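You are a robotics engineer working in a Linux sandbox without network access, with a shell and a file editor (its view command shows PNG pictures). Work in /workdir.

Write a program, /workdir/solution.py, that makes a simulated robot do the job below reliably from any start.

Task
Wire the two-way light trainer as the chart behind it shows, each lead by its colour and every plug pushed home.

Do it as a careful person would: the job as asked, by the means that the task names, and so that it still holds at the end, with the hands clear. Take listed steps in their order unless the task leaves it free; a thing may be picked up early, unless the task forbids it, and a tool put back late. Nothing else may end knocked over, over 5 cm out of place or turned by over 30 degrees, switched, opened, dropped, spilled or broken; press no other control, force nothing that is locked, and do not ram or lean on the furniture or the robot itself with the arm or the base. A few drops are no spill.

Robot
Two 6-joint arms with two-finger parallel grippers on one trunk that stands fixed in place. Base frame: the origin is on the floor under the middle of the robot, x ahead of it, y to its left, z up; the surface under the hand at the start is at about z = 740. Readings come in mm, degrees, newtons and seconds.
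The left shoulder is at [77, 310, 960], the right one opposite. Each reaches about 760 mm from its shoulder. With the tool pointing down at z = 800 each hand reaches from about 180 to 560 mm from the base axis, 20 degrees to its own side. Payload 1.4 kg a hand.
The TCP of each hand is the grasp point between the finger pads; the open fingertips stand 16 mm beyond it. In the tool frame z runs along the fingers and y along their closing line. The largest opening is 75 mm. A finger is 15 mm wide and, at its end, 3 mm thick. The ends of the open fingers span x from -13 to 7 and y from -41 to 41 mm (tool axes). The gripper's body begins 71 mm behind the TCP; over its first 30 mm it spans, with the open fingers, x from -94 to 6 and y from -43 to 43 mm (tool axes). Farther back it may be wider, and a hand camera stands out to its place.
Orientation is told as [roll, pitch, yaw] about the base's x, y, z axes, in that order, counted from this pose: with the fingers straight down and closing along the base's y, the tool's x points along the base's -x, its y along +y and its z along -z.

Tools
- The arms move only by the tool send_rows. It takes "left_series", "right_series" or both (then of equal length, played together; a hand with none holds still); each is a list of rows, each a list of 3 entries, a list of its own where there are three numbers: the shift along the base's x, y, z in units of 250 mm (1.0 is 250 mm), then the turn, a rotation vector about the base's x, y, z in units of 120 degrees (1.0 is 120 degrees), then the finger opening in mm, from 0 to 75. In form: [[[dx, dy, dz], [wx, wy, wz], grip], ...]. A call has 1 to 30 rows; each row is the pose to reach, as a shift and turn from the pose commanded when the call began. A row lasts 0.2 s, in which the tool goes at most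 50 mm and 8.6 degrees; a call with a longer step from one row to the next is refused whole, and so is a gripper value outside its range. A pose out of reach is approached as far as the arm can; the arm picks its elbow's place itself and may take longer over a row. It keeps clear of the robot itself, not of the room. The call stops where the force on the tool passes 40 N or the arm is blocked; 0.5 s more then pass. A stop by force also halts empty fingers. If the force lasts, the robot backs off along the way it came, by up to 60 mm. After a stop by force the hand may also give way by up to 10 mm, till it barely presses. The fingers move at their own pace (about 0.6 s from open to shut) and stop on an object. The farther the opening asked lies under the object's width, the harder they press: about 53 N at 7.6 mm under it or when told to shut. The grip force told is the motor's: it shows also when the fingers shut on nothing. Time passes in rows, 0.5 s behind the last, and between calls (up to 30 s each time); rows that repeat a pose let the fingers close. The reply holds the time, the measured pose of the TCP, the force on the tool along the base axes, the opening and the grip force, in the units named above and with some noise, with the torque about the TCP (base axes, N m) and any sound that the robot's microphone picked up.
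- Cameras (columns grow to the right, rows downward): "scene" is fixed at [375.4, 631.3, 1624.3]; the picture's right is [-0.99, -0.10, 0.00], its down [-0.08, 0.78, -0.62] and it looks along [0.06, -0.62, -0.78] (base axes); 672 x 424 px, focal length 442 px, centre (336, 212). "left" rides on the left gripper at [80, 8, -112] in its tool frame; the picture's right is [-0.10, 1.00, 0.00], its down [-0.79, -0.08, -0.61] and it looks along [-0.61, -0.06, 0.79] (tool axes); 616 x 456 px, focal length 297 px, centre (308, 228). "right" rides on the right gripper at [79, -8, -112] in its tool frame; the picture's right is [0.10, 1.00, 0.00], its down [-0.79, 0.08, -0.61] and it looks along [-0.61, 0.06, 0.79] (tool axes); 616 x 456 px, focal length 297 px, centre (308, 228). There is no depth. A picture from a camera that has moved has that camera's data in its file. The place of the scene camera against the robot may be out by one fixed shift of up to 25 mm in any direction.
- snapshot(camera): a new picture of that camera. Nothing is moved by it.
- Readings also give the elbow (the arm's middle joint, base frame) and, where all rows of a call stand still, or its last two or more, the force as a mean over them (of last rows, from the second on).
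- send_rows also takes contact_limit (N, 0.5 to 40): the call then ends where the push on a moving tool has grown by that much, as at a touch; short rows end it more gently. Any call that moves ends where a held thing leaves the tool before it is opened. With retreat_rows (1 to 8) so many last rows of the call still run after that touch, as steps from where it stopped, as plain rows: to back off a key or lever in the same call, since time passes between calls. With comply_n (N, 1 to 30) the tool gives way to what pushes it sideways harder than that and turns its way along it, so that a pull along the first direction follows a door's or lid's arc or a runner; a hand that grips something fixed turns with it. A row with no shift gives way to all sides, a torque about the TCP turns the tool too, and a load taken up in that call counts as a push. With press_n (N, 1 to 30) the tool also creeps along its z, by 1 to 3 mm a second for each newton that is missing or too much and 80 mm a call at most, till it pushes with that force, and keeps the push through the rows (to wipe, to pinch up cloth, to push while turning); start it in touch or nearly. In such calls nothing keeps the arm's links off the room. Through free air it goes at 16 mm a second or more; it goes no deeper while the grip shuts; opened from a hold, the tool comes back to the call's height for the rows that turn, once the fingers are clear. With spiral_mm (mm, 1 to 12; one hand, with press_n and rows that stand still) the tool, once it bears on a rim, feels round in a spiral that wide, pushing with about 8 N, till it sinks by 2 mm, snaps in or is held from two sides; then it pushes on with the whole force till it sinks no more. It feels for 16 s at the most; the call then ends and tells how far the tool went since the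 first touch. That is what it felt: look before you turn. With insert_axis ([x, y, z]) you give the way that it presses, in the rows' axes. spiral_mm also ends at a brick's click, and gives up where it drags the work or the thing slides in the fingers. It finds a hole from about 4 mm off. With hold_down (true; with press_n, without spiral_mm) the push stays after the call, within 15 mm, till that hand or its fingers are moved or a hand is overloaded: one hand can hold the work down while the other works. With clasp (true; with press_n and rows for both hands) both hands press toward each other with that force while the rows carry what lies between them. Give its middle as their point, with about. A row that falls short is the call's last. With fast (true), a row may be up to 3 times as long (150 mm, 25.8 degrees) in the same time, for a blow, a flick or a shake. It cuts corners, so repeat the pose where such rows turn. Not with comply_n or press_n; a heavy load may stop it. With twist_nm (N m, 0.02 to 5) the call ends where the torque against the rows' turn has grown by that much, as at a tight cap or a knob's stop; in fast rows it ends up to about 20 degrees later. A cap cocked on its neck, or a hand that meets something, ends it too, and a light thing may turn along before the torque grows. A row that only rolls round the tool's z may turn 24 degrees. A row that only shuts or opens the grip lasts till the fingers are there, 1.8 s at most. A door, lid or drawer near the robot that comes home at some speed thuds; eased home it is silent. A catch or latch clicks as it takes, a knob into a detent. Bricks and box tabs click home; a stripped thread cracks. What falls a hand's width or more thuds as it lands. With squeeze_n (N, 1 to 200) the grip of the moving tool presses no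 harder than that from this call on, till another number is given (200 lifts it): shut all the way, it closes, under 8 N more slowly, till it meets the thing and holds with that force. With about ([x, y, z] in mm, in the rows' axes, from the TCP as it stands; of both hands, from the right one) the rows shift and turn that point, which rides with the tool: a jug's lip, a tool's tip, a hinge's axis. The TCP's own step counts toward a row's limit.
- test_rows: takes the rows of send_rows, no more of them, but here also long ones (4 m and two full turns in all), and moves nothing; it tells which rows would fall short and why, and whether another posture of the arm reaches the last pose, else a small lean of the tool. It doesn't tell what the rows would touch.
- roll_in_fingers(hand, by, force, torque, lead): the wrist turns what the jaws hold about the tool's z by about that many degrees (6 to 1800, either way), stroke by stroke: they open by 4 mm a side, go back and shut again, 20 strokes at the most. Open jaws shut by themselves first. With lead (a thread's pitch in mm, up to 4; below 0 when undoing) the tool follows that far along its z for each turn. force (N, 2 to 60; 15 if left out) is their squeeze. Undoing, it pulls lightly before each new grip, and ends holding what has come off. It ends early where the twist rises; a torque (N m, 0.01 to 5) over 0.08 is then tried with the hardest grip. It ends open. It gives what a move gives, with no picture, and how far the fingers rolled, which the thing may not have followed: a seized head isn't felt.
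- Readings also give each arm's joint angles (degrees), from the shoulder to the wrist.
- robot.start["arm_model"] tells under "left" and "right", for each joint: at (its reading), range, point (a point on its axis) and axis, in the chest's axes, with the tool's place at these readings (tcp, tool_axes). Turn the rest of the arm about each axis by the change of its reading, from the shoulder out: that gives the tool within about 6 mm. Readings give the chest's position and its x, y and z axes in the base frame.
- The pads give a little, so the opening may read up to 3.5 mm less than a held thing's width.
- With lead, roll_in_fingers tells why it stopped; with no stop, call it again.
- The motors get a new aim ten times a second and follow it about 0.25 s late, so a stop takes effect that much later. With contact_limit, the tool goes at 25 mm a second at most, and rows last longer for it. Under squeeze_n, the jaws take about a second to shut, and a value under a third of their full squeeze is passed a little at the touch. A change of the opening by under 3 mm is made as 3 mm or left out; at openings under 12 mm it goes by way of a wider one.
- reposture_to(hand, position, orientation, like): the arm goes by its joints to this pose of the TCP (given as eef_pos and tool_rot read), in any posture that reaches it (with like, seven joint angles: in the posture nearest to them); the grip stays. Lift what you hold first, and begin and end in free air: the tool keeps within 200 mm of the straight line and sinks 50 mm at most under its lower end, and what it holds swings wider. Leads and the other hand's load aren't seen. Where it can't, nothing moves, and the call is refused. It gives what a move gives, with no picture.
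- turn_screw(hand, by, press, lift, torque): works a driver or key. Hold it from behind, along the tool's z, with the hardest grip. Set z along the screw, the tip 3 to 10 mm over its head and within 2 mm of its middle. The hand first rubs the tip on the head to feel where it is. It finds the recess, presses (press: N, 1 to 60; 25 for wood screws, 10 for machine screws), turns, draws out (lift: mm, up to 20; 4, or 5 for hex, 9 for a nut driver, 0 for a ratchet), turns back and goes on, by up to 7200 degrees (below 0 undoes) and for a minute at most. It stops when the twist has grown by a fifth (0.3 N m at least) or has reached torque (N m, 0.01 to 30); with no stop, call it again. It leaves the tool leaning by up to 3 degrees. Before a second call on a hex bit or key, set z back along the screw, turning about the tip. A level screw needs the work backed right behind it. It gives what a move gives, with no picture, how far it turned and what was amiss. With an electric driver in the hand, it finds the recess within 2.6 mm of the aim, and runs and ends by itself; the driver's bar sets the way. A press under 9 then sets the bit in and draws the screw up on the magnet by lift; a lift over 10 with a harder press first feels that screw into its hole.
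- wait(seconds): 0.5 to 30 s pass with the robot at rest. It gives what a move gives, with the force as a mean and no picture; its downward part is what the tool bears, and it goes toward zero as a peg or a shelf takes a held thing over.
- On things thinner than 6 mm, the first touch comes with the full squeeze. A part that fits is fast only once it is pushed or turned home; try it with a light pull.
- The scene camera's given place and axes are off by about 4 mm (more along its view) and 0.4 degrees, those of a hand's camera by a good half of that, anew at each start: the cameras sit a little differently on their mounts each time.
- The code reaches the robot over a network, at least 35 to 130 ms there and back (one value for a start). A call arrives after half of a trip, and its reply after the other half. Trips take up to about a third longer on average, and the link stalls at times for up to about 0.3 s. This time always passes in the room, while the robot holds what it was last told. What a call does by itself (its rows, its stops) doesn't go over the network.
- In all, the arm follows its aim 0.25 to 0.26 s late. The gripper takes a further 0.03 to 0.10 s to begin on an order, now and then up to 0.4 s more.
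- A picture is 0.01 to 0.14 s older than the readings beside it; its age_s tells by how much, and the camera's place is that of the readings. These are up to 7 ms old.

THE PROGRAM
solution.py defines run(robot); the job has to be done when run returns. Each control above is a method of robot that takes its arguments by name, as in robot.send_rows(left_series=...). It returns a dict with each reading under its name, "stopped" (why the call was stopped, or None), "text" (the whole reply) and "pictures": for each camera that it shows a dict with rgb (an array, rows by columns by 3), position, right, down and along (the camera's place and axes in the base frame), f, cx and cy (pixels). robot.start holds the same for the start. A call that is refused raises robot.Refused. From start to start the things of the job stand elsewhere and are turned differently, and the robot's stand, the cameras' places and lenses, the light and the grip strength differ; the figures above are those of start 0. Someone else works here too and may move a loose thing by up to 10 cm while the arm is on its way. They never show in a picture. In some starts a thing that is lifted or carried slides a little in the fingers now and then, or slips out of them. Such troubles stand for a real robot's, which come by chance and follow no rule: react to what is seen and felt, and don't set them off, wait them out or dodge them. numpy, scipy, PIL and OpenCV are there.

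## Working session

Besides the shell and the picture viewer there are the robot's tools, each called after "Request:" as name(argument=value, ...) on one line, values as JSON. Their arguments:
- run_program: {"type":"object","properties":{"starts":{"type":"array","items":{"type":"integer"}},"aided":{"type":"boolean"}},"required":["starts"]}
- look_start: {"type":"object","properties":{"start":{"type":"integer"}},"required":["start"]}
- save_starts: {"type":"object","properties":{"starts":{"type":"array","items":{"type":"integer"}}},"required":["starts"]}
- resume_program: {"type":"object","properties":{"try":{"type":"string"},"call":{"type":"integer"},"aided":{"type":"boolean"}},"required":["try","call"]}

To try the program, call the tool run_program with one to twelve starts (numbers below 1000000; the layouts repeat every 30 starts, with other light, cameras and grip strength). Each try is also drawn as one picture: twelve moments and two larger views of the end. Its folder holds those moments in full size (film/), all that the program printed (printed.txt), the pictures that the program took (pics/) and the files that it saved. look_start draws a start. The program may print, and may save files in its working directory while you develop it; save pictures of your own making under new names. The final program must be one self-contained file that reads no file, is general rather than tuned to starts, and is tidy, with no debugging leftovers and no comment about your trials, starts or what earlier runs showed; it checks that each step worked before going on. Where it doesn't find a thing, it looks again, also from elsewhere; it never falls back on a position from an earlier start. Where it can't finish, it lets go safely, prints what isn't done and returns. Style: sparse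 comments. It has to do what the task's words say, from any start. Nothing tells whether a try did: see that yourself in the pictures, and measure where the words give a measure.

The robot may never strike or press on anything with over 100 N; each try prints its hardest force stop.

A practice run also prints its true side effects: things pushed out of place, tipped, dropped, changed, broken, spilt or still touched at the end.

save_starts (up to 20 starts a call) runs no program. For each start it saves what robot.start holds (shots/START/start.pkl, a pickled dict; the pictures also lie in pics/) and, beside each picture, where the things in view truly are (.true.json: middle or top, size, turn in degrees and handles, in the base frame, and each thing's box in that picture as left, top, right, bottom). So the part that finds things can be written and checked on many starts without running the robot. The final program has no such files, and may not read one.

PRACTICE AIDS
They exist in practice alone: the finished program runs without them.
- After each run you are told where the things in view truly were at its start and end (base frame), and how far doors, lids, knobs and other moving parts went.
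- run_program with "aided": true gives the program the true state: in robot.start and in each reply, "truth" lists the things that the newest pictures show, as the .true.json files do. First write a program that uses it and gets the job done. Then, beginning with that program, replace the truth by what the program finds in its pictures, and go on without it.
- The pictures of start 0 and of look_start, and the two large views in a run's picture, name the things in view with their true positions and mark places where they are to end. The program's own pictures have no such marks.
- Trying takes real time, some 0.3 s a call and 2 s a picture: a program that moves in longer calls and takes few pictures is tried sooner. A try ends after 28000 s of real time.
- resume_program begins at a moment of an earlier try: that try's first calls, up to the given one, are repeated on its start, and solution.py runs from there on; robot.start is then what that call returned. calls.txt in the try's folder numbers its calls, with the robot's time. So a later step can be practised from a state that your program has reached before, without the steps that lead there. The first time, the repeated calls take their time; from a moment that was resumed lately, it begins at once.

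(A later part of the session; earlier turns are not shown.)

```bash
cd /workdir/dev && ls && wc -l p*_*.py && cat cfg.sh mk.sh && python3 summ.py 029
```

```text
a1.py
a2.py
a3.py
a4.py
a5.py
a6.py
a7.py
a8.py
a_fric.py
an1.py
an10.py
an11.py
an12.py
an13.py
an14.py
an15.py
an2.py
an3.py
an4.py
an5.py
an6.py
an7.py
an8.py
an9.py
base0.py
cfg.sh
depth.pkl
ed.py
face0.py
geo1.pkl
geo1.py
geo2.pkl
geo2.py
kin.py
lg.sh
lib.py
m0.png
m1.png
m2.png
m3.png
mk.sh
mont.py
old
p1_geom.py
p2_arm.py
p3_face.py
p4_plug.py
p4b_hand.py
p5_move.py
p6_plan.py
p7_job.py
summ.py
t.png
t2.png
t_17.py
t_all.py
t_cal.py
t_depth.py
t_depth2.py
t_dirt.py
t_film.py
t_fold.py
t_gap.py
t_hand.py
t_ik.py
t_lay.py
t_map.py
t_map2.py
t_miss.py
t_peck.py
t_plan.py
t_plan2.py
t_plan3.py
t_plug.py
t_press.py
t_reach.py
t_seat.py
t_top.py
t_touch.py
t_tr.py
t_trace.py
t_x.py
tile.py
trainers.pkl
trainers2.pkl
truth.py
x1.py
x2.py
x3.py
x4.py
x5.py
x6.py
x7.py
x_creep.py
x_fric.py
xhead.py
  169 p1_geom.py
  203 p2_arm.py
  179 p3_face.py
  246 p4_plug.py
   52 p4b_hand.py
  133 p5_move.py
  275 p6_plan.py
  637 p7_job.py
 1894 total
#!/bin/bash
# cfg.sh LIMIT ONLY FILM
cd /workdir/dev; sed -i "s/^LOG, LIMIT, ONLY, FILM = .*/LOG, LIMIT, ONLY, FILM = [], $1, $2, $3  #DBG/" p1_geom.py; ./mk.sh
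#!/bin/bash
# usage: mk.sh parts... -> solution.py
cd /workdir/dev; cat p[1-9]*_*.py > ../solution.py; python3 -m py_compile ../solution.py && wc -l ../solution.py
start16:  |grn 54s0l.p1* |blu 110s10r.p1* |grn 158s11r.p1* |blu 208s1r.p2* |bla 262s4r.p1* 361s6l.p1* |gry 408s5l.p1* 491s7r..........p1* |bro 628s3l.p1* 698s2l.p1* |ora 741s8r.p1* 812s9r.p3? again9p1* END 901.8 [] 
start17:  |blu 33s1r.p3? again1p2* 108s10rR 140s10r.p3? again10~!LEFT |gry 199s5r.p3? again5p1* 296s7r.p3? again7p1* |grn 362s11rtT!EMPTY 382s11r.p2* 433s0rR~!STRAY 479s0r.p1* |blu 524tT!EMPTY 557t!NOTTHERE 578tT!EMPTY 607tT!CAUGHT 648t!LOST |bla 665s4r..p1* 750s6rt!NOTTHERE 766tT 810s6rt~~!STAND 829s6rt!NOTTHERE 842s6rt~!STAND 857s6rtT!EMPTY 880s6r~!STAND 894s6rtT |bro 919t!EMPTY 965s3rRR!the hand met something on 1036s3r.p3? again3p1* 1132s2r.p3? again2p2* |ora 1206s8r.p3? again8p2* 1299s9rR 1328s9r....p2? again9p2? g9=6.8 again9p2? |bla 1450tT!EMPTY 1484tT 1521tT!EMPTY 1555tT!EMPTY 1588tT 1626t!LOST |blu 1645t!LOST g9=7.9 again9p2? |bla 1689t!EMPTY 1722t!LOST |blu 1738tT!CAUGHT 1774t!LOST g9=7.8 again9p2? |bla 1821t!LOST |blu 1838t!LOST g9=7.9 again9p2? |bla 1884t!LOST |blu 1902t!LOST g9=4.0 END 1929.3 [6, 9, 10] 
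start18:  |blu 49s10r.p3? again10p1* |grn 127s0l..p3? again0p1* |blu 214s1rR!LINE |gry 266s7l.p1* 342s5r.p3* |blu 396s1l.p1* |grn 443s11r.p3? again11p1* |bla 524s4rR!CAUGHT 581s4r..........R!NOPIN 747s4l....p3?R!NOTIN 872s4r!NOTTHERE 886s6r!NOTTHERE 897s6r!NOTTHERE 909s6rt!NOTTHERE 922s4rt!EMPTY 948s6r!NOTTHERE |bro 962s3l.p3? again3p2* 1078s2l.p2* |ora 1126s8r.p1* 1197s9r..p1* |bla 1268s4l!NOTTHERE 1299s4l!NOTTHERE 1322s4l!NOTTHERE 1344s4lt!STAND 1375s4l..........R!NOPIN 1538s6r.p1* 1609s4r!NOTTHERE 1618s4rtT!EMPTY 1637s4rt!EMPTY 1681s4rtT 1712s4rR 1753s4l!NOTTHERE 1771s4r!NOTTHERE 1785s4ltT!EMPTY 1808s4ltT 1837s4r!NOTTHERE 1847s4r....p3? again4p3* END 1978.8 [] 
start19:  |blu 54s10r.p1* |grn 100s0l..p2* |blu 163s1r.p3* |gry 224s5l..p1* 314s7ltT 364s7l.p3? again7p2* |grn 451s11lRR!HELD 491s11r!NOTTHERE 503s11rtT!EMPTY 532s11rtT!CAUGHT 561s11r.p3? again11p2* |bla 648s6r.p3? again6p1* 764s4r.p2* |bro 810s3l.p3? again3p1* 921s2l.p1* |ora 966s8r.p1* 1037s9r.p3* END 1108.3 [] 
start20:  |blu 52s10r....p1* |grn 143s0l.p2* |blu 199s1r.p1* |grn 252s11r.p3? again11p1* |bla 327s4r.p2* 417s6r....p1* |gry 492s5l.p3* 576s7r.p3? again7p2* |bro 655s3l.p1* 744s2r!STAND 765s2l.p2* |ora 820s8r....p2* 925s9r.p3? again9p1* END 1006.8 [] 
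start21:  |grn 53s0l.p1* |blu 104s10r.p3? again10p1* |grn 179s11l.p1* |blu 233s1r.p1* |bla 289s4r.p2* 375s6l.p2* |gry 426s5l.p3* 512s7l.p1* |bro 564s3l..........R!NOPIN 718s3l.p2* 790s2l.p1* |ora 834s8r....p3?p1* 941s9l...R!LINE 1023s9l.p3? again9p1* g5=0.9 again5p3? END 1169.3 [] 
start22:  |gry 49s5lR!LINE 120s7r.p3? again7p1* 213s5r.p1* |ora 258s8r.p3? again8p1* 347s9r.p1* |grn 392s11r!LINE |blu 408s1r.p3* |grn 469s0lt!EMPTY 493s0l.p3? again0p1* |blu 563s10r!NOTTHERE 575s10rtT 620s10r..p2* |grn 681tT!EMPTY 726t!EMPTY 766t!EMPTY 806t!EMPTY 851t!EMPTY 892t!EMPTY |bla 930s6r.p2* 1011s4r.p1* |bro 1053s3l........p3?p1* 1212s2l.p1* g4=1.3 again4p3? |grn 1298tT 1338s11lR 1376s11r.p1* END 1448.8 [] 
start23:  |grn 54s0l.p3? again0p1* 137s11r....p1* |blu 213s1r.p3* 275s10r....p1* |bla 351s4r.p3* 434s6l.p2* |gry 486s5l.p3* 594s7r.p3? again7p2* |bro 677s3l.p1* 766s2r.p1* |ora 819s8r.p3? again8p3? 915s9r.p3? again9p1* g2=0.9 g8=1.4 g11=1.6 again2p3? again8p1* again11p3? g11=1.6 again11p3? g11=1.5 again11p3? g11=1.7 again11p3? g11=1.0 END 1237.8 [11] 
start24:  |blu 54s10r.p2* |grn 109s0l.p1* |blu 164s1r.p2* |grn 224s11ltT 252s11r.p1* |bla 301s4r.p1* 394s6l.p3? again6p2* |gry 471s5l.p3? again5p1* 573s7l.p3? again7p1* |bro 639s3l.p1* 708s2l.p1* |ora 753s8rtT 780s8r.p1* 850s9r.p1* END 912.8 [] 
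start25:  |grn 52s11l.p1* |blu 109s10r.p1* 160s1l.p3? again1p2* |gry 238s7l.p1* 315s5l.....p1* |grn 402t!NOTTHERE 437tT!CAUGHT 478s0l.p3? again0p1* |bla 550t!EMPTY 596t!NOTTHERE 626s6rt.p3? again6p1* 748s4l..........p3? again4p1* |bro 904s3l.p3? again3p1* 1011s2l.p1* |ora 1056s8r....p3? again8p1* 1188s9l.p3? again9p3* g10=0.8 again10p3? END 1337.8 [] 
start26:  |blu 50s10r....p1* |grn 129s0l.p1* 181s11r.p3? again11p1* |blu 260s1r...R!LINE 346s1l..p3? again1p1* |bla 431s6r.p3? again6p1* 532s4r.p1* |gry 584s5l.p3?p1* 667s7r.p2* |bro 725s3l.p2* 800s2l.p2* |ora 849s8r.p3? again8p1* 952s9r.p1* END 1017.9 [] 
start28:  |grn 51s0l....p1* |blu 133s10r....p1* |grn 207s11rR 240s11r.p3? again11p2* |blu 311s1r.p1* |bla 361s6r..p1* 452s4r!EMPTY 471s4r.p1* |gry 521s5l.p3? again5p2* 648s7r..........R!NOPIN 793s7r.p3? again7p1* |bro 861s3l.p2* 945s2r..........R!NOPIN 1088s2l.p1* |ora 1135s8r.p3? again8p2* 1232s9r.p3? again9p1* g1=1.7 again1p3? END 1353.0 [] 
```

```bash
cd /workdir/dev && cat p7_job.py
```

```text
CARRY, TRANSIT = TABLE + 120, TABLE + 155
SEATED_SOLIDS = (PLUG_BODY, PLUG_TAIL)
WIGGLE = np.array([(0, 0), (1, 0), (1, 0), (0, 0), (-1, 0), (-1, 0), (0, 0), (0, 1), (0, 1), (0, 0), (0, -1), (0, -1), (0, 0)])
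PECKS = (((0, 0), (0, 0), (0, -2.5), (0, 2.5)), ((0, 0), (0, 0), (-2.5, 0), (2.5, 0), (0, -5), (0, 5)))
ZONES = np.array([(100, 370, 0), (-85, 330, 0), (-85, 110, 0), (-85, -110, 0), (-85, -330, 0), (100, -370, 0)])

Choice = collections.namedtuple('Choice', 'rank doubt plug plan socket')


def colour_of(socket):
    return next(colour for colour in CHART if socket in CHART[colour])


def round_the_corner(x, y):
    """Stops, in the trainer frame, on the way from a point out into the lane before the panel."""
    if x > -50 and abs(y) > 250:
        side = np.sign(y) * max(abs(y), 335)
        return [(x, side), (LANE + 20, side)]
    return [(LANE + 20, y)] if x > -70 else []


class Job(Rig):
    def __init__(self, robot):
        super().__init__(robot)
        self.panel, self.calibration = Panel(), Calibration(self.arms)
        self.seated, self.loose, self.far_socket, self.crossings = {}, {}, {}, set()
        self.known = {colour: [] for colour in CHART}
        self.planner, self.busy = Planner(self.calibration, self.seated), None

    @property
    def trainer(self):
        return self.calibration.trainer

    def local(self, pose):
        return self.trainer.inv()(pose.p)

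    def seated_solids(self):
        return [at_socket(socket, HOME)(solid) for socket in self.seated for solid in SEATED_SOLIDS]

    def rise(self, arm, height):
        tool = arm.tool()
        if tool.p[2] > height - 20:
            return []
        return [arm.solve(pose) for pose in [tool.moved([0, 0, 25])] if arm.leeway(pose) > 0] + [arm.over(tool, height)]

    def park(self, arm):
        azimuth = 35 * arm.sign
        place = arm.base + rot_z(azimuth) @ [230, 0, 90]
        if norm(arm.tool().p - place) > 40:
            self.move(arm, *self.rise(arm, TRANSIT), arm.near(place, azimuth, 0), straight=False)

    def travel(self, arm, goal):
        """Brings an empty hand over the top of things to a joint goal."""
        if self.busy is not arm:
            self.park(self.arms[1 - self.arms.index(arm)])
            self.busy = arm
        tool, goals = arm.tool(goal), []
        if norm((tool.p - arm.tool().p)[:2]) > 30 or np.abs(goal - arm.q)[5] > 25:
            goals = self.rise(arm, TRANSIT)
            if tool.p[2] < TRANSIT - 20:
                goals.append(arm.over(tool, TRANSIT))
        self.move(arm, *goals, goal, straight=False)

    def sight(self, view, held=()):
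        """Matches the panel; returns the trainer's pose as it stands to this arm just now."""
        guess = view.camera.seen_from(self.trainer)
        guesses, reach = [guess], (14, 14)
        if self.calibration.count(view.arm) < 2:
            guesses, reach = [guess.at(Pose(guess.pose.p + [dx, 0, 0], rot([0, pitch, yaw]) @ guess.pose.R))
                              for dx in (-25, 0, 25) for pitch in (-2, 2) for yaw in (-5, 0, 5)], (90, 40)
        camera, matched, share, covariance = self.panel.locate(view, guesses, reach, self.seated_solids() + list(held))
        dbg('  sight', view.n, view.arm.side, matched, int(100 * share), camera.pose(Calibration.AHEAD) - guess.pose(Calibration.AHEAD), rotvec(camera.pose.R @ guess.pose.R.T))  #DBG
        view.entry['sight'] = (camera.pose.p, camera.pose.R, matched, share)  #DBG
        if matched < 30 or share < 0.65:
            return None
        self.calibration.add_sighting(view, camera.pose, covariance)
        return view.camera.pose @ camera.pose.inv()

    def trainer_guesses(self):
        def suggested(pictures):
            found = [f for p in pictures for f in yellow_labels(np.asarray(p[0]), p[1])]
            return [pose for _, pose in sorted(found, key=lambda f: f[0])]

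        pictures = self.robot.start['pictures']
        for names in (['scene'], SIDES):
            yield from suggested([(pictures[n]['rgb'], stated_camera(pictures[n])) for n in names])
        for arm in self.arms:
            for azimuth in (-40, 0, 40):
                self.travel(arm, arm.near(arm.base + rot_z(azimuth) @ [300, 0, 110], azimuth, 15))
                view = self.look(arm)
                yield from suggested([(view.rgb, view.camera)])

    def calibrate(self, arm):
        middle = np.clip(self.trainer.inv()(arm.base)[1] - 230 * arm.sign, -170, 170)
        views = [View(arm, self.robot.start['pictures'][arm.side])]
        for x, y, z, yaw, tilt, roll in ((-140, 20, 100, -10, 12, 0), (-150, -80, 75, 10, 25, 10), (-120, 110, 110, -45, 15, -10),
                                         (-140, -30, 130, -5, 0, -12), (-100, -40, 60, 0, 25, 0), (-150, 60, 80, 25, 20, 0)):
            p = self.trainer([x, middle + y * arm.sign, z])
            self.travel(arm, arm.near(p, self.trainer.yaw + yaw * arm.sign, tilt, roll * arm.sign))
            views.append(self.look(arm))
            shift = fingertip_shift(arm, views)
            if shift is not None and not self.calibration.count(arm):
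                arm.mount_shift = shift
            dbg('  shift', shift)  #DBG
            self.sight(views[-1])
            if self.calibration.count(arm) >= 5 or len(views) > 3 and not self.calibration.count(arm):
                break
        dbg('calibrated', arm.side, self.calibration.place, arm.errors)  #DBG
        return self.calibration.count(arm) >= 2

    def survey(self):
        for guess in self.trainer_guesses():
            self.calibration.place, self.calibration.records = np.r_[guess.p, guess.yaw], []
            lane = self.trainer([[LANE, y, 0] for y in range(-270, 271, 30)])
            self.planner.arms = [arm for arm in self.arms if norm(lane - arm.base).min() < 580 and self.calibrate(arm)]
            if self.planner.arms:
                for zone in self.zones():
                    self.inspect(zone, CHART)
                self.crossings = {(short, long) for short in SHORT for long in LONG for plug in self.plugs(short, 0.35)
                                  if self.planner.table.touches(short, plug, long)}
                return
        raise Setback('the trainer was not found')

    def zones(self, anchor=None):
        start = self.busy.tool().p if anchor is None else self.trainer(cord_root(anchor))
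        return sorted(self.trainer(ZONES), key=lambda zone: norm(zone - start))

    def scan(self, arm):
        view = self.look(arm)
        self.view = view  #DBG
        hidden = [self.trainer(solid) for solid in TRAINER_SOLIDS + self.seated_solids()]
        return TableScan(view.rgb, view.camera, view.free, hidden)

    def plugs_in(self, scan, colour, centre, radius):  #DBG
        found, view = scan.plugs(colour, centre, radius), self.view  #DBG
        show = lambda p: str(np.r_[self.local(p)[:2], wrap(p.yaw - self.trainer.yaw)].round().astype(int).tolist()).replace(' ', '')  #DBG
        true = [lying(*(np.array(t['centre']) - 8 * rot_z(t['yaw'] + 90)[:, 0])[:2], t['yaw'] + 90) for t in view.truth or [] if t['name'] == colour + ' plug' and t['centre'][2] < 770]  #DBG
        dbg('  scan', view.n, colour, *[f'{p.score:.2f}/{p.dirt:.2f}@{show(p.pose)}' for p in found], *(['true'] if true else []), *map(show, true))  #DBG
        view.entry.setdefault('scans', []).append((colour, centre, radius, [(p.score, p.pose.p, p.pose.yaw) for p in found]))  #DBG
        return found  #DBG

    def inspect(self, point, colours=()):
        """Looks down on a part of the table, and brings the map and the known plugs up to date."""
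        point, yaw = np.r_[point[:2], TABLE + HALF], self.trainer.yaw
        arm = min(self.planner.arms, key=lambda a: norm(point - a.base) - 120 * (a is self.busy))
        arm.grip = 50
        self.travel(arm, arm.near(np.r_[point[:2], TRANSIT] - 15 * direction(yaw), yaw, 0))
        scan, new = self.scan(arm), []
        self.planner.table.update(scan, self.trainer)
        for colour in colours:
            found = [plug for plug in self.plugs_in(scan, colour, point, 180) if self.plausible(colour, plug.pose)]
            self.known[colour] = found + [
                old for old in self.known[colour] if all(norm(old.pose.p - plug.pose.p) > 25 for plug in found)
                and not (np.abs(old.pose.p - point).max() < 160 and scan.sees(old.pose.p[None, None]))]
            new += found
        return new

    def anchor(self, colour):
        return next((socket for socket in CHART[colour] if socket in self.seated), None)

    def wired(self, colour):
        return set(CHART[colour]) <= set(self.seated)

    def plausible(self, colour, pose):
        place, anchor = self.local(pose), self.anchor(colour)
        return (place[0] > TABLE_EDGE - 10 and abs(place[1]) < 520
                and (anchor is None or norm(place - cord_root(anchor)) < CORD_LENGTH[colour] + 50))

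    def plugs(self, colour, score=0.5):
        return [self.trainer.inv() @ plug.pose for plug in self.known[colour] if plug.score > score]

    def forget(self, colour, pose):
        self.known[colour] = [plug for plug in self.known[colour] if norm(plug.pose.p - pose.p) > 12]

    def openings(self, colour, plug):
        """The sockets that a plug may go to, with costs. A long lead gets no loop if its inner plug takes the near one."""
        sockets = [socket for socket in CHART[colour] if socket not in self.seated]
        if len(sockets) == 1 or colour in SHORT:
            return [(socket, 0) for socket in sockets]
        pin = self.trainer.R.T @ max(self.known[colour], key=lambda other: other.score).pose.R[:, 0]
        far = self.far_socket.setdefault(colour, max(sockets, key=lambda socket: SOCKET_Y[socket] * pin[1]))
        x, y, _ = np.transpose([self.local(plug.pose)] + [other.p for other in self.plugs(colour)])
        way = x + 0.3 * np.abs(y - SOCKET_Y[far])
        return [(far, 12)] if way[0] < way.max() - 5 else [(sum(sockets) - far, 0)]

    def edge_risk(self, colour, plug):
        """A lead springs open as one plug is lifted, which would push a twin that lies further out off the table."""
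        x = min((other.p[0] for other in self.plugs(colour, 0.35)), default=0)
        return 45 * ramp(x, -110, -160) * (x < self.local(plug.pose)[0] - 15)

    def choose(self, colour, anchor):
        """The most promising known plug of a colour, with a socket and a plan for it."""
        choices, landings = [], {}
        for plug in self.known[colour]:
            doubt = 60 * ramp(plug.score, 0.56, 0.3) + 70 * max(0, plug.dirt - 0.08)
            for socket, extra in self.openings(colour, plug):
                plan = self.planner.pick(plug.pose, socket)
                if anchor is None and colour in SHORT and plan.arm:
                    if (plan.arm, socket) not in landings:
                        twin = sum(CHART[colour]) - socket
                        landings[plan.arm, socket] = self.planner.landing(plan.arm, self.planner.holds[0], colour, SOCKET_Y[socket], twin)[0]
                    extra = min(landings[plan.arm, socket], 40) / 2 + self.edge_risk(colour, plug)
                choices.append(Choice(min(plan.cost, 85) + doubt + extra + 50 * (plug.score < 0.45), doubt, plug, plan, socket))
        return min(choices, key=lambda choice: choice.rank, default=None)

    def find(self, colour, anchor):
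        """Looks at the most promising plug, or else further afield, till the choice rests on a new picture."""
        zones, new = self.zones(anchor), []
        for _ in range(14):
            choice = self.choose(colour, anchor)
            if choice and not any(choice.plug is plug for plug in new):
                self.forget(colour, choice.plug.pose)
                new += self.inspect(choice.plug.pose.p, [colour])
            elif zones and (not choice or choice.plug.score < 0.45 or not choice.plan.arm):
                new += self.inspect(zones.pop(0), [colour])
            else:
                return choice
        return None

    def grasp(self, plan, locate, shut):
        """Shuts the fingers on a thing on the table, after a last look from close by; returns where along it they are."""
        arm, target = plan.arm, plan.target
        grasp = target.inv() @ plan.tool
        self.planner.failures.append(plan)
        self.travel(arm, arm.over(plan.tool, plan.tool.p[2] + 70))
        for _ in range(3):
            self.move(arm, arm.solve((target @ grasp).moved([0, 0, 26])), step=25)
            target = locate(self.scan(arm), target)
            if target is None:
                raise Setback('the lead is not where it was')
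            gap = self.set_down(arm, target @ grasp)
            dbg('  touch', target.inv()(arm.tool().p) - grasp.p, 'gap', gap, 'F', arm.force)  #DBG
            if gap > 6.5:
                raise Setback('the fingers stand on something')
            # Where the table is lower than expected, the thing lies further off than it seemed.
            along = target.inv()(arm.tool()([2, 0, 16]) + 1.2 * min(gap, 2) * direction(hand_angles(arm.tool().R)[0]))[0]
            if gap < 3:
                self.calibration.add_touch(arm)
            if gap > -2.5:
                break
        self.planner.table.age()
        self.set_grip(arm, shut)
        dbg('  grip', arm.opening)  #DBG
        self.check_held(arm)
        return along

    def set_down(self, arm, tool):
        """Lowers the fingertips gently onto the table; returns how far above it they seem to be."""
        high, low = arm.solve(tool.moved([0, 0, 22])), arm.solve(tool)
        lag = self.creep(arm, high, low, 2.5)
        if self.drive(arm, [low + lag + (high - low) * height / 22 for height in (16, 10, 5, 0, -5, -9)]):
            raise Setback('the hand met something on its way down')
        gap = arm.tool()(fingertips(arm.opening))[:, 2].min() - TABLE
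        if arm.force[2] > 9.5:
            self.drive(arm, [arm.q + arm.give(arm.q, np.array([0, 0, -5.0]), FINGER_APEX)])
            dbg('    relieved', arm.force, arm.tool()(fingertips(arm.opening))[:, 2].min() - TABLE - gap)  #DBG
        return gap

    def pick(self, colour, plan):
        """Grips a lying plug; returns the tool's pose in the plug's frame."""
        def locate(scan, near):
            beyond = 2 * direction(heading(near.p - scan.camera.pose.p))
            return next((plug.pose.moved(beyond) for plug in self.plugs_in(scan, colour, near.p, 36)
                         if norm(plug.pose.p - near.p) < 16 and abs(wrap(plug.pose.yaw - near.yaw)) < 20), None)

        arm = plan.arm
        arm.grip, arm.load = OPEN + 0.15 * abs(plan.skew), 9.5
        along = self.grasp(plan, locate, 0)
        self.forget(colour, plan.target)
        return grasp_poses(plan.turn, plan.tilt, 0, along, SHUT)

    def tug(self, colour, tug):
        """Draws a plug into the open by its cord."""
        arm = tug.arm
        arm.grip, arm.load = PINCH + tug.skew ** 2 / 250, 1.6
        self.grasp(tug, lambda scan, near: scan.cord(colour, near), 1)
< truncated lines 279-363 >
...      self.known[colour] = [Plug(0.7, rest, 0)]
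        self.tow(arm, *self.between(arm, down[-1], self.staging(goal)))

    def film(self, arm):  #DBG
        if FILM:  #DBG
            truth = self.robot.snapshot(camera='scene').get('truth') or []  #DBG
            dbg('   film', self.local(arm.tool()), *[(t['name'][:3], self.trainer.inv()(np.array(t['centre'], float)).round().astype(int).tolist(), round(wrap(t['yaw'] + 90 - self.trainer.yaw))) for t in truth if t['name'] == self.colour + ' plug'])  #DBG

    def bring(self, arm, hold, goal, colour, socket, anchor):
        if anchor is None and colour in SHORT:
            self.fly(arm, hold, goal, colour, sum(CHART[colour]) - socket)
        else:
            self.carry(arm, goal, anchor)

    def lay_down(self, arm, hold, colour, socket, anchor, nearby=False):
        spot = self.planner.resting_place(arm, hold, colour, socket, anchor, nearby)
        tool = spot @ hold
        if not nearby:
            self.bring(arm, hold, tool, colour, socket, anchor)
        elif norm((tool.p - arm.tool().p)[:2]) < 100 and self.local(arm.tool())[0] < -50:
            self.tow(arm, arm.over(tool, max(arm.tool().p[2], tool.p[2] + 40)))
        else:
            self.carry(arm, tool, anchor)
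        self.tow(arm, arm.solve(tool.moved([0, 0, 35])))
        self.set_down(arm, tool)
        self.known[colour].insert(0, Plug(1.0, arm.tool() @ hold.inv(), 0))
        self.let_go(arm)

    def let_go(self, arm):
        self.set_grip(arm, 25)
        self.move(arm, *self.rise(arm, arm.tool().p[2] + 70), step=20)

    def insert(self, way, colour):
        """Starts the held plug in its socket, trying round about where the pin meets the rim."""
        arm, above = way.arm, way.tool(-30, (0, 35))
        self.tow(arm, arm.over(above, above.p[2]), way.aim(-STANDOFF - 10))
        for offsets in PECKS:
            self.move(arm, way.aim(-STANDOFF), step=6)
            self.check_held(arm)
            view = self.look(arm)
            view.entry['hold'] = (way.hold.p, way.hold.R); view.entry['socket'] = way.socket; view.entry['colour'] = colour  #DBG
            way.hold = self.sighted_hold(view, colour, way.hold)
            plug = self.trainer.inv() @ arm.tool() @ way.hold.inv()
            way.frame = self.sight(view, [plug(solid) for solid in SEATED_SOLIDS]) or self.trainer
            dbg('  seen', way.tip(), self.true_plug(view, way.socket))  #DBG
            for i, offset in enumerate(offsets):
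                depth = self.peck(way, offset)
                if depth is None:
                    return
                if i == 0:
                    # Where the pin met the rim tells how far along the camera's line of sight the plug sits.
                    way.hold = Pose(np.clip(depth, -6, 6) * np.array([1, 0, -0.55])) @ way.hold
        raise Setback('the pin does not find the socket')

    def peck(self, way, offset):
        """Tries the pin once; returns None if it has gone in, or else the depth at which it was stopped."""
        arm, self.snapped = way.arm, False
        lag = self.creep(arm, way.aim(-9, 0, offset), way.aim(4, 0, offset), 1.2)
        goals = [way.aim(depth, 0, offset) for depth in (-6, -3, 0, 3, 6, 9)] + [way.aim(10, 2, offset)]
        stopped = self.drive(arm, goals + lag)
        met = way.tip()[0]
        dbg('   met', offset, way.tip(), 'F', arm.force @ way.frame.R)  #DBG
        stopped = stopped or self.drive(arm, [way.aim(met + 7, force) + lag for force in (7, 11, 11)], step=25)
        tried = way.tip()[0]
        dbg('   tried', way.tip(), 'F', arm.force @ way.frame.R)  #DBG
        self.check_held(arm)
        if self.snapped or not stopped and tried - met > 5.4:
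            return None
        self.look(arm)  #DBG
        self.drive(arm, [way.aim(0), way.aim(-STANDOFF - 4)], step=20)
        return tried - 3.7

    def shove(self, way):
        """Pushes ever harder, rocking the plug, till it snaps in; then eases off and returns its depth."""
        arm, most = way.arm, way.most_force()

        def rock(force, torque):
            stopped = self.drive(arm, [way.push(min(force, most), twist) for twist in torque * WIGGLE], step=25)
            dbg('   push', min(force, most), way.tip(), 'F', arm.force @ way.frame.R, torque, self.snapped)  #DBG
            return stopped

        stopped, force = None, 17
        for force, torque in () if self.snapped else ((17, 0.3), (22, 0.5), (27, 0.5)):
            stopped = rock(force, torque)
            if stopped or self.snapped or force > most:
                break
        snapped = self.snapped
        if snapped and not stopped:
            rock(max(force + 2, 24), 0.4)
        depth = 2.5 + (HOME if snapped else min(way.tip()[0] - FLEX * norm(arm.force), HOME))
        self.drive(arm, [way.aim(depth + 2, min(5, norm(arm.force))), way.aim(depth)], DITHER, step=25)
        dbg('   eased', way.tip(), 'F', arm.force @ way.frame.R)  #DBG
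        return self.shove(way) if self.snapped and not snapped else way.tip()[0]

    def press(self, way):
        """Pushes a started plug home and lets go of it; one that does not snap in is noted as loose."""
        arm, depth = way.arm, self.shove(way)
        if not self.snapped and depth < 7:
            self.drive(arm, [way.aim(-5), way.aim(-STANDOFF - 4)], step=15)
            raise Setback('the plug has not gone in')
        self.seated[way.socket] = colour_of(way.socket)
        if not self.snapped:
            self.loose[way.socket] = np.clip(depth - 2, 9, LATCH)
        self.let_go(arm)

    def press_again(self, socket):
        """Takes hold of a plug that is not yet home, with the hand leaning as far as it can for a harder push."""
        tilts = np.array([46, 38, 30, 26, 22, 14])
        holds = grasp_poses(0, tilts, 0, 0 * tilts - 2, SHUT).moved([0, 0, -1.5])
        options = [(cost - tilts[i], arm, holds[i], roll) for arm in self.planner.arms
                   for i, (cost, roll) in enumerate(zip(*self.planner.socket_cost(arm, holds, socket, 8, -2.5)))]
        cost, arm, hold, roll = min(options, key=lambda option: option[0])
        if not np.isfinite(cost):
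            raise Setback('no arm reaches the socket')
        way, depth = Approach(arm, self.trainer, hold, socket, roll), self.loose[socket]
        dbg('== again', socket, arm.side, cost, depth, way.most_force(), self.reply['clock'])  #DBG
        arm.grip, arm.load = OPEN, 9.5
        self.travel(arm, way.aim(depth, offset=(0, 30)))
        way.frame = self.sight(self.look(arm)) or self.trainer
        goals = [way.aim(depth, offset=(0, height)) for height in (22, 16, 10, 5, 0)]
        self.go(arm, goals[1:] + self.creep(arm, goals[0], goals[-1], 2.5))
        self.set_grip(arm, 0)
        self.look(arm)  #DBG
        del self.loose[socket]
        if not self.holding(arm):
            del self.seated[socket]
            raise Setback('the plug has left its socket')
        self.snapped = False
        self.shove(way)
        self.let_go(arm)

    def true_plug(self, view, socket):  #DBG
        near = [t for t in view.truth or [] if 'plug' in t['name'] and norm(np.array(t['centre']) - view.arm.tool().p) < 35]  #DBG
        return [(np.round(self.trainer.inv()(np.array(t['centre'], float)) - [0, SOCKET_Y[socket], 0], 1).tolist(), round(wrap(t['yaw'] + 90 - self.trainer.yaw)), t['tilt']) for t in near]  #DBG

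    def plug_in(self, colour, plan, socket, anchor):
        """Picks a plug up and puts it in its socket, or where it can be taken to there."""
        arm, hold = plan.arm, self.pick(colour, plan)
        try:
            hold = self.lift(arm, hold, colour, anchor)
            (cost,), (roll,) = self.planner.socket_cost(arm, hold[None], socket)
            if plan.turn or not plan.direct and cost >= RELAY or not np.isfinite(cost):
                return self.lay_down(arm, hold, colour, socket, anchor)
            way = Approach(arm, self.trainer, hold, socket, roll)
            self.bring(arm, hold, way.tool(-STANDOFF), colour, socket, anchor)
            self.insert(way, colour)
            self.press(way)
        except Setback as setback:
            dbg('  setback with plug:', setback)  #DBG
            if self.holding(arm):
                self.lay_down(arm, hold, colour, socket, anchor, nearby=True)
            raise
        self.planner.failures.clear()

    def advance(self, colour):
        """Takes one step towards seating a plug of a lead."""
        dbg('==', colour, self.reply['clock'], sorted(self.seated))  #DBG
        anchor = self.anchor(colour)
        if anchor is None and colour in SHORT and self.seated:
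            middle = np.mean([SOCKET_Y[socket] for socket in CHART[colour]])
            points = self.trainer([[-90, middle + y, 0] for y in (-150, 150)])
            for point in sorted(points, key=lambda point: norm(point - self.busy.tool().p)):
                self.inspect(point)
        choice = self.find(colour, anchor)
        plan, doubt = (choice.plan, choice.doubt) if choice else (Plan(np.inf, np.inf), 0)
        if choice and plan.arm: dbg(' plan', colour, choice.socket, plan.arm.side, plan.cost, plan.risk, doubt, self.local(plan.target)[:2], wrap(plan.target.yaw - self.trainer.yaw), 'turn/tilt/roll/skew', plan.turn, plan.tilt, plan.roll, plan.skew, plan.direct)  #DBG
        if plan.risk + doubt > 32 + 12 * sum(isinstance(failed, Tug) for failed in self.planner.failures):
            socket = choice.socket if choice else next(socket for socket in CHART[colour] if socket != anchor)
            tug = self.planner.tug(colour, socket, anchor, choice.plug.pose if choice and choice.plug.score > 0.4 else None)
            dbg(' tug', tug.cost, *([tug.arm.side, self.local(tug.target)[:2], self.local(tug.goal)[:2], self.local(tug.spot)[:2], wrap(tug.spot.yaw - self.trainer.yaw)] if tug.arm else []))  #DBG
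            if tug.arm and tug.cost < plan.cost + doubt + 4:
                return self.tug(colour, tug)
        if not plan.arm:
            raise Lost('no plug within reach was found')
        self.plug_in(colour, plan, choice.socket, anchor)

    def recover(self):
        """Lets go of what is held, from low over the table where that is free, and draws the hand up."""
        arm = self.busy
        tool = arm.tool()
        x, y, _ = self.local(tool)
        if self.holding(arm) and tool.p[2] > TABLE + 35 and (-170 < x < -55 or x > -170 and abs(y) > 310):
            self.drive(arm, [arm.over(tool, TABLE + 28)], step=15)
        if arm.grip < 25:
            self.set_grip(arm, 25)
        self.drive(arm, self.rise(arm, TRANSIT) or [arm.cmd], step=20)
        if norm(arm.force) < 5:
            arm.allow_for_lag()

    def attempt(self, step, *arguments):
        """Returns False where trying again at once is of no use."""
        try:
            step(*arguments)
        except Setback as setback:
            dbg('  SETBACK', setback)  #DBG
            self.recover()
            return not isinstance(setback, Lost)
        return True

    def review(self, sockets):
        """Measures how deep three plugs side by side sit, and notes those that are not home."""
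        for x, z, tilt in ((-35, 88, 22), (-25, 100, 14)):
            tool = self.trainer @ Pose([x, SOCKET_Y[sockets[1]], z], hand_rotation(0, tilt))
            arm = max(self.planner.arms, key=lambda a: min(a.leeway(tool), 15) + (a is self.busy))
            arm.grip = 75
            self.travel(arm, arm.near(tool.p, *hand_angles(tool.R)))
            view = self.look(arm)
            frame = self.sight(view)
            if frame:
                for socket in set(sockets) & set(self.seated):
                    gap = plug_gap(view, frame, at_socket(socket, HOME), colour_of(socket))
                    dbg('  gap', socket, gap)  #DBG
                    self.loose.pop(socket, None)
                    if gap > 0.75:
                        self.loose[socket] = HOME - gap
                return

    def in_the_way(self, short):
        """Whether a long lead would drag a short one along, and the short one can be wired without covering any."""
        ahead = [(SOCKET_Y[socket] - plug.p[1]) * np.sign(plug.R[1, 0])
                 for socket in CHART[short] for long in LONG if not self.wired(long) for plug in self.plugs(long)]
        return any((short, long) in self.crossings and not self.wired(long) for long in LONG) and min(ahead, default=99) > 15

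    def urgency(self, colour):
        """Long leads come early, their near plugs first, as they would cover the others; the middle ones follow."""
        begun = self.anchor(colour) is not None
        if colour in SHORT:
            rank = 0 if begun else 1 if self.in_the_way(colour) else 5
            return rank, abs(sum(SOCKET_Y[socket] for socket in CHART[colour]))
        x, y, _ = np.transpose([plug.p for plug in self.plugs(colour)] or [(0, 600, 0)])
        crossed = any((short, colour) in self.crossings and not self.wired(short) for short in SHORT)
        return 2 if not begun and x.max() < -32 else 3 + crossed, np.abs(y).min()

    def missing(self):
        return [socket for socket in range(12) if socket not in self.seated or socket in self.loose]

    def firm_up(self):
        for socket in list(self.loose):
            self.attempt(self.press_again, socket)

    def connect(self):
        self.planner.failures.clear()
        tries = dict.fromkeys(CHART, 9)
        while waiting := [colour for colour in CHART if tries[colour] and not self.wired(colour)]:
            colour = min(waiting, key=self.urgency)
            if ONLY and all(map(self.wired, ONLY)): return  #DBG
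            self.colour = colour  #DBG
            tries[colour] = tries[colour] - 1 if self.attempt(self.advance, colour) else 0
            self.firm_up()

    def wire(self):
        self.survey()
        dbg('crossings', *self.crossings)  #DBG
        for _ in range(5):
            self.firm_up()
            self.connect()
            if ONLY: return  #DBG
            for first in range(0, 12, 3):
                self.attempt(self.review, range(first, first + 3))
            if not self.missing():
                return


def run(robot):
    job = Job(robot)
    try:
        job.attempt(job.wire)
        for arm in job.arms:
            job.attempt(job.park, arm)
    except Exception:  #DBG
        print(traceback.format_exc().splitlines()[-1]); dbg(traceback.format_exc()[-(14 if job.reply["clock"] >= LIMIT else 1500):])  #DBG
    pickle.dump((LOG, {**robot.start, 'pictures': {k: {**p, 'rgb': None} for k, p in robot.start['pictures'].items()}}), open('log.pkl', 'wb'))  #DBG
    import resource; dbg('END', job.reply['clock'], job.missing(), 'MB', resource.getrusage(0).ru_maxrss // 1024, 'cpu', time.process_time())  #DBG
    missing = [f'{colour} to socket {socket + 1}' for colour in CHART for socket in CHART[colour] if socket in job.missing()]
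    print('Not done: ' + ', '.join(missing) if missing else 'All plugs are home.')
```

```bash
cd /workdir/dev && sed -n 276,366p p7_job.py
```

```text
        arm = tug.arm
        arm.grip, arm.load = PINCH + tug.skew ** 2 / 250, 1.6
        self.grasp(tug, lambda scan, near: scan.cord(colour, near), 1)
        if arm.opening > 6.5:
            raise Setback('there is more than the cord between the fingers')
        self.known[colour].insert(0, Plug(0.7, tug.spot, 0))
        slackened = tug.goal.moved(10 * direction(heading(tug.target.p - tug.goal.p)))
        self.tow(arm, *[arm.solve(pose) for pose in (arm.tool().moved([0, 0, 25]), tug.goal.moved([0, 0, 25]), slackened)])
        self.let_go(arm)

    def lift(self, arm, hold, colour, anchor):
        """Raises a gripped plug a little and checks how it sits in the fingers."""
        tool = arm.tool()
        self.tow(arm, arm.near(tool.p + [0, 0, 45] + 10 * self.slack(tool, anchor), *hand_angles(tool.R)))
        view = self.look(arm)
        view.entry['hold'] = (hold.p, hold.R); view.entry['colour'] = colour  #DBG
        dbg('  lifted', view.n, arm.opening, 'stray', [int(100 * cover(view, c, hold)) for c in strangers(colour)])  #DBG
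        if arm.opening > 12.8:
            raise Setback('the grip is not clean')
        if backwards(hold):
            return hold
        # The cord of a finished lead may ride along between the fingers.
        if any(cover(view, other, hold) > 0.07 for other in strangers(colour) if not self.wired(other)):
            raise Setback('another cord is between the fingers')
        return self.sighted_hold(view, colour, hold)

    def sighted_hold(self, view, colour, hold):
        hold, change, quality = fit_hold(view, colour, hold, np.array([2.5, 0.8, 2.5]))
        dbg('   hold', change, int(100 * quality))  #DBG
        return hold

    def slack(self, tool, anchor):
        """The way in which a lead with one plug in its socket slackens."""
        if anchor is None:
            return np.zeros(3)
        return direction(heading(self.trainer(cord_root(anchor)) - tool.p))

    def staging(self, goal):
        """The pose in the lane from which a held plug is lowered to a goal."""
        x, y, _ = self.local(goal)
        return Pose(np.r_[self.trainer([min(x, LANE + 20), y, 0])[:2], CARRY], goal.R)

    def carry(self, arm, goal, anchor):
        """Brings the held plug round the trainer's corner and along its front, to above a pose."""
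        tool, last = arm.tool(), self.staging(goal)
        here = self.trainer.inv()(tool.p + 20 * self.slack(tool, anchor))[:2]
        stops = [self.trainer([x, y, 0]) for x, y in [here, *round_the_corner(*here)]]
        if norm((last.p - stops[-1])[:2]) > 150:
            stops.append(0.4 * stops[-1] + 0.6 * last.p)
        yaw, tilt, _ = hand_angles(tool.R)
        self.tow(arm, *[arm.near(np.r_[stop[:2], CARRY], yaw, tilt) for stop in stops], arm.over(last, CARRY))

    def between(self, arm, a, b):
        """Joint goals along the straight way from one pose to another."""
        first, turn = hand_angles(a.R), wrap(hand_angles(b.R) - hand_angles(a.R))
        return [arm.near(a.p + (b.p - a.p) * s, *(first + turn * s)) for s in (1 / 3, 2 / 3, 1)]

    def draw_out(self, arm):
        """Draws a held plug along the lane, so that a cord that lies across its own is left behind, not lifted."""
        tool = arm.tool()
        x, y, z = self.local(tool)
        if x < -15 and abs(y) > 200:
            stops = self.trainer([(np.clip(x, -120, -65), y - np.sign(y) * way, z) for way in (50, 170)])
            self.tow(arm, *[arm.near(stop, *hand_angles(tool.R)) for stop in stops])
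            self.film(arm)  #DBG

    def fly(self, arm, hold, goal, colour, socket):
        """Carries a short lead through the air, and lays its dangling plug in the open on the way down to a goal."""
        cost, spot, rest = self.planner.landing(arm, hold, colour, self.local(goal)[1], socket)
        dbg('  landing', cost, self.local(rest)[:2], wrap(spot.yaw - self.trainer.yaw))  #DBG
        if cost > 500:
            return self.carry(arm, goal, None)
        here, pin, onward = self.local(arm.tool()), spot([PIN, 0, 0]), -spot.R[:, 0]
        x, y, _ = next((plug([PIN, 0, 0]) for plug in self.plugs(colour, 0.3) if norm(plug.p - here) < 130), here)
        if any(short == colour for short, _ in self.crossings):
            self.draw_out(arm)
        ups = self.between(arm, arm.tool(), aloft(arm, hold, self.trainer([max(x, LANE + 15), y, 0])))
        for q in ups if FILM else ():  #DBG
            self.tow(arm, q); self.film(arm); ups = []  #DBG
        self.tow(arm, *ups)
        across = [aloft(arm, hold, point) for point in
                  [self.trainer([*stop, 0]) for stop in round_the_corner(x, y)[-1:]] + [pin - 25 * onward]]
        down = [aloft(arm, hold, pin + ahead * onward, TABLE + HANG - ahead) for ahead in (-25, 25, 80)]
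        for poses in (across, down):
            self.move(arm, *evenly([arm.cmd] + [arm.over(pose, pose.p[2]) for pose in poses]))
            self.check_held(arm)
        self.film(arm)  #DBG
        self.known[colour] = [Plug(0.7, rest, 0)]
        self.tow(arm, *self.between(arm, down[-1], self.staging(goal)))

    def film(self, arm):  #DBG
```

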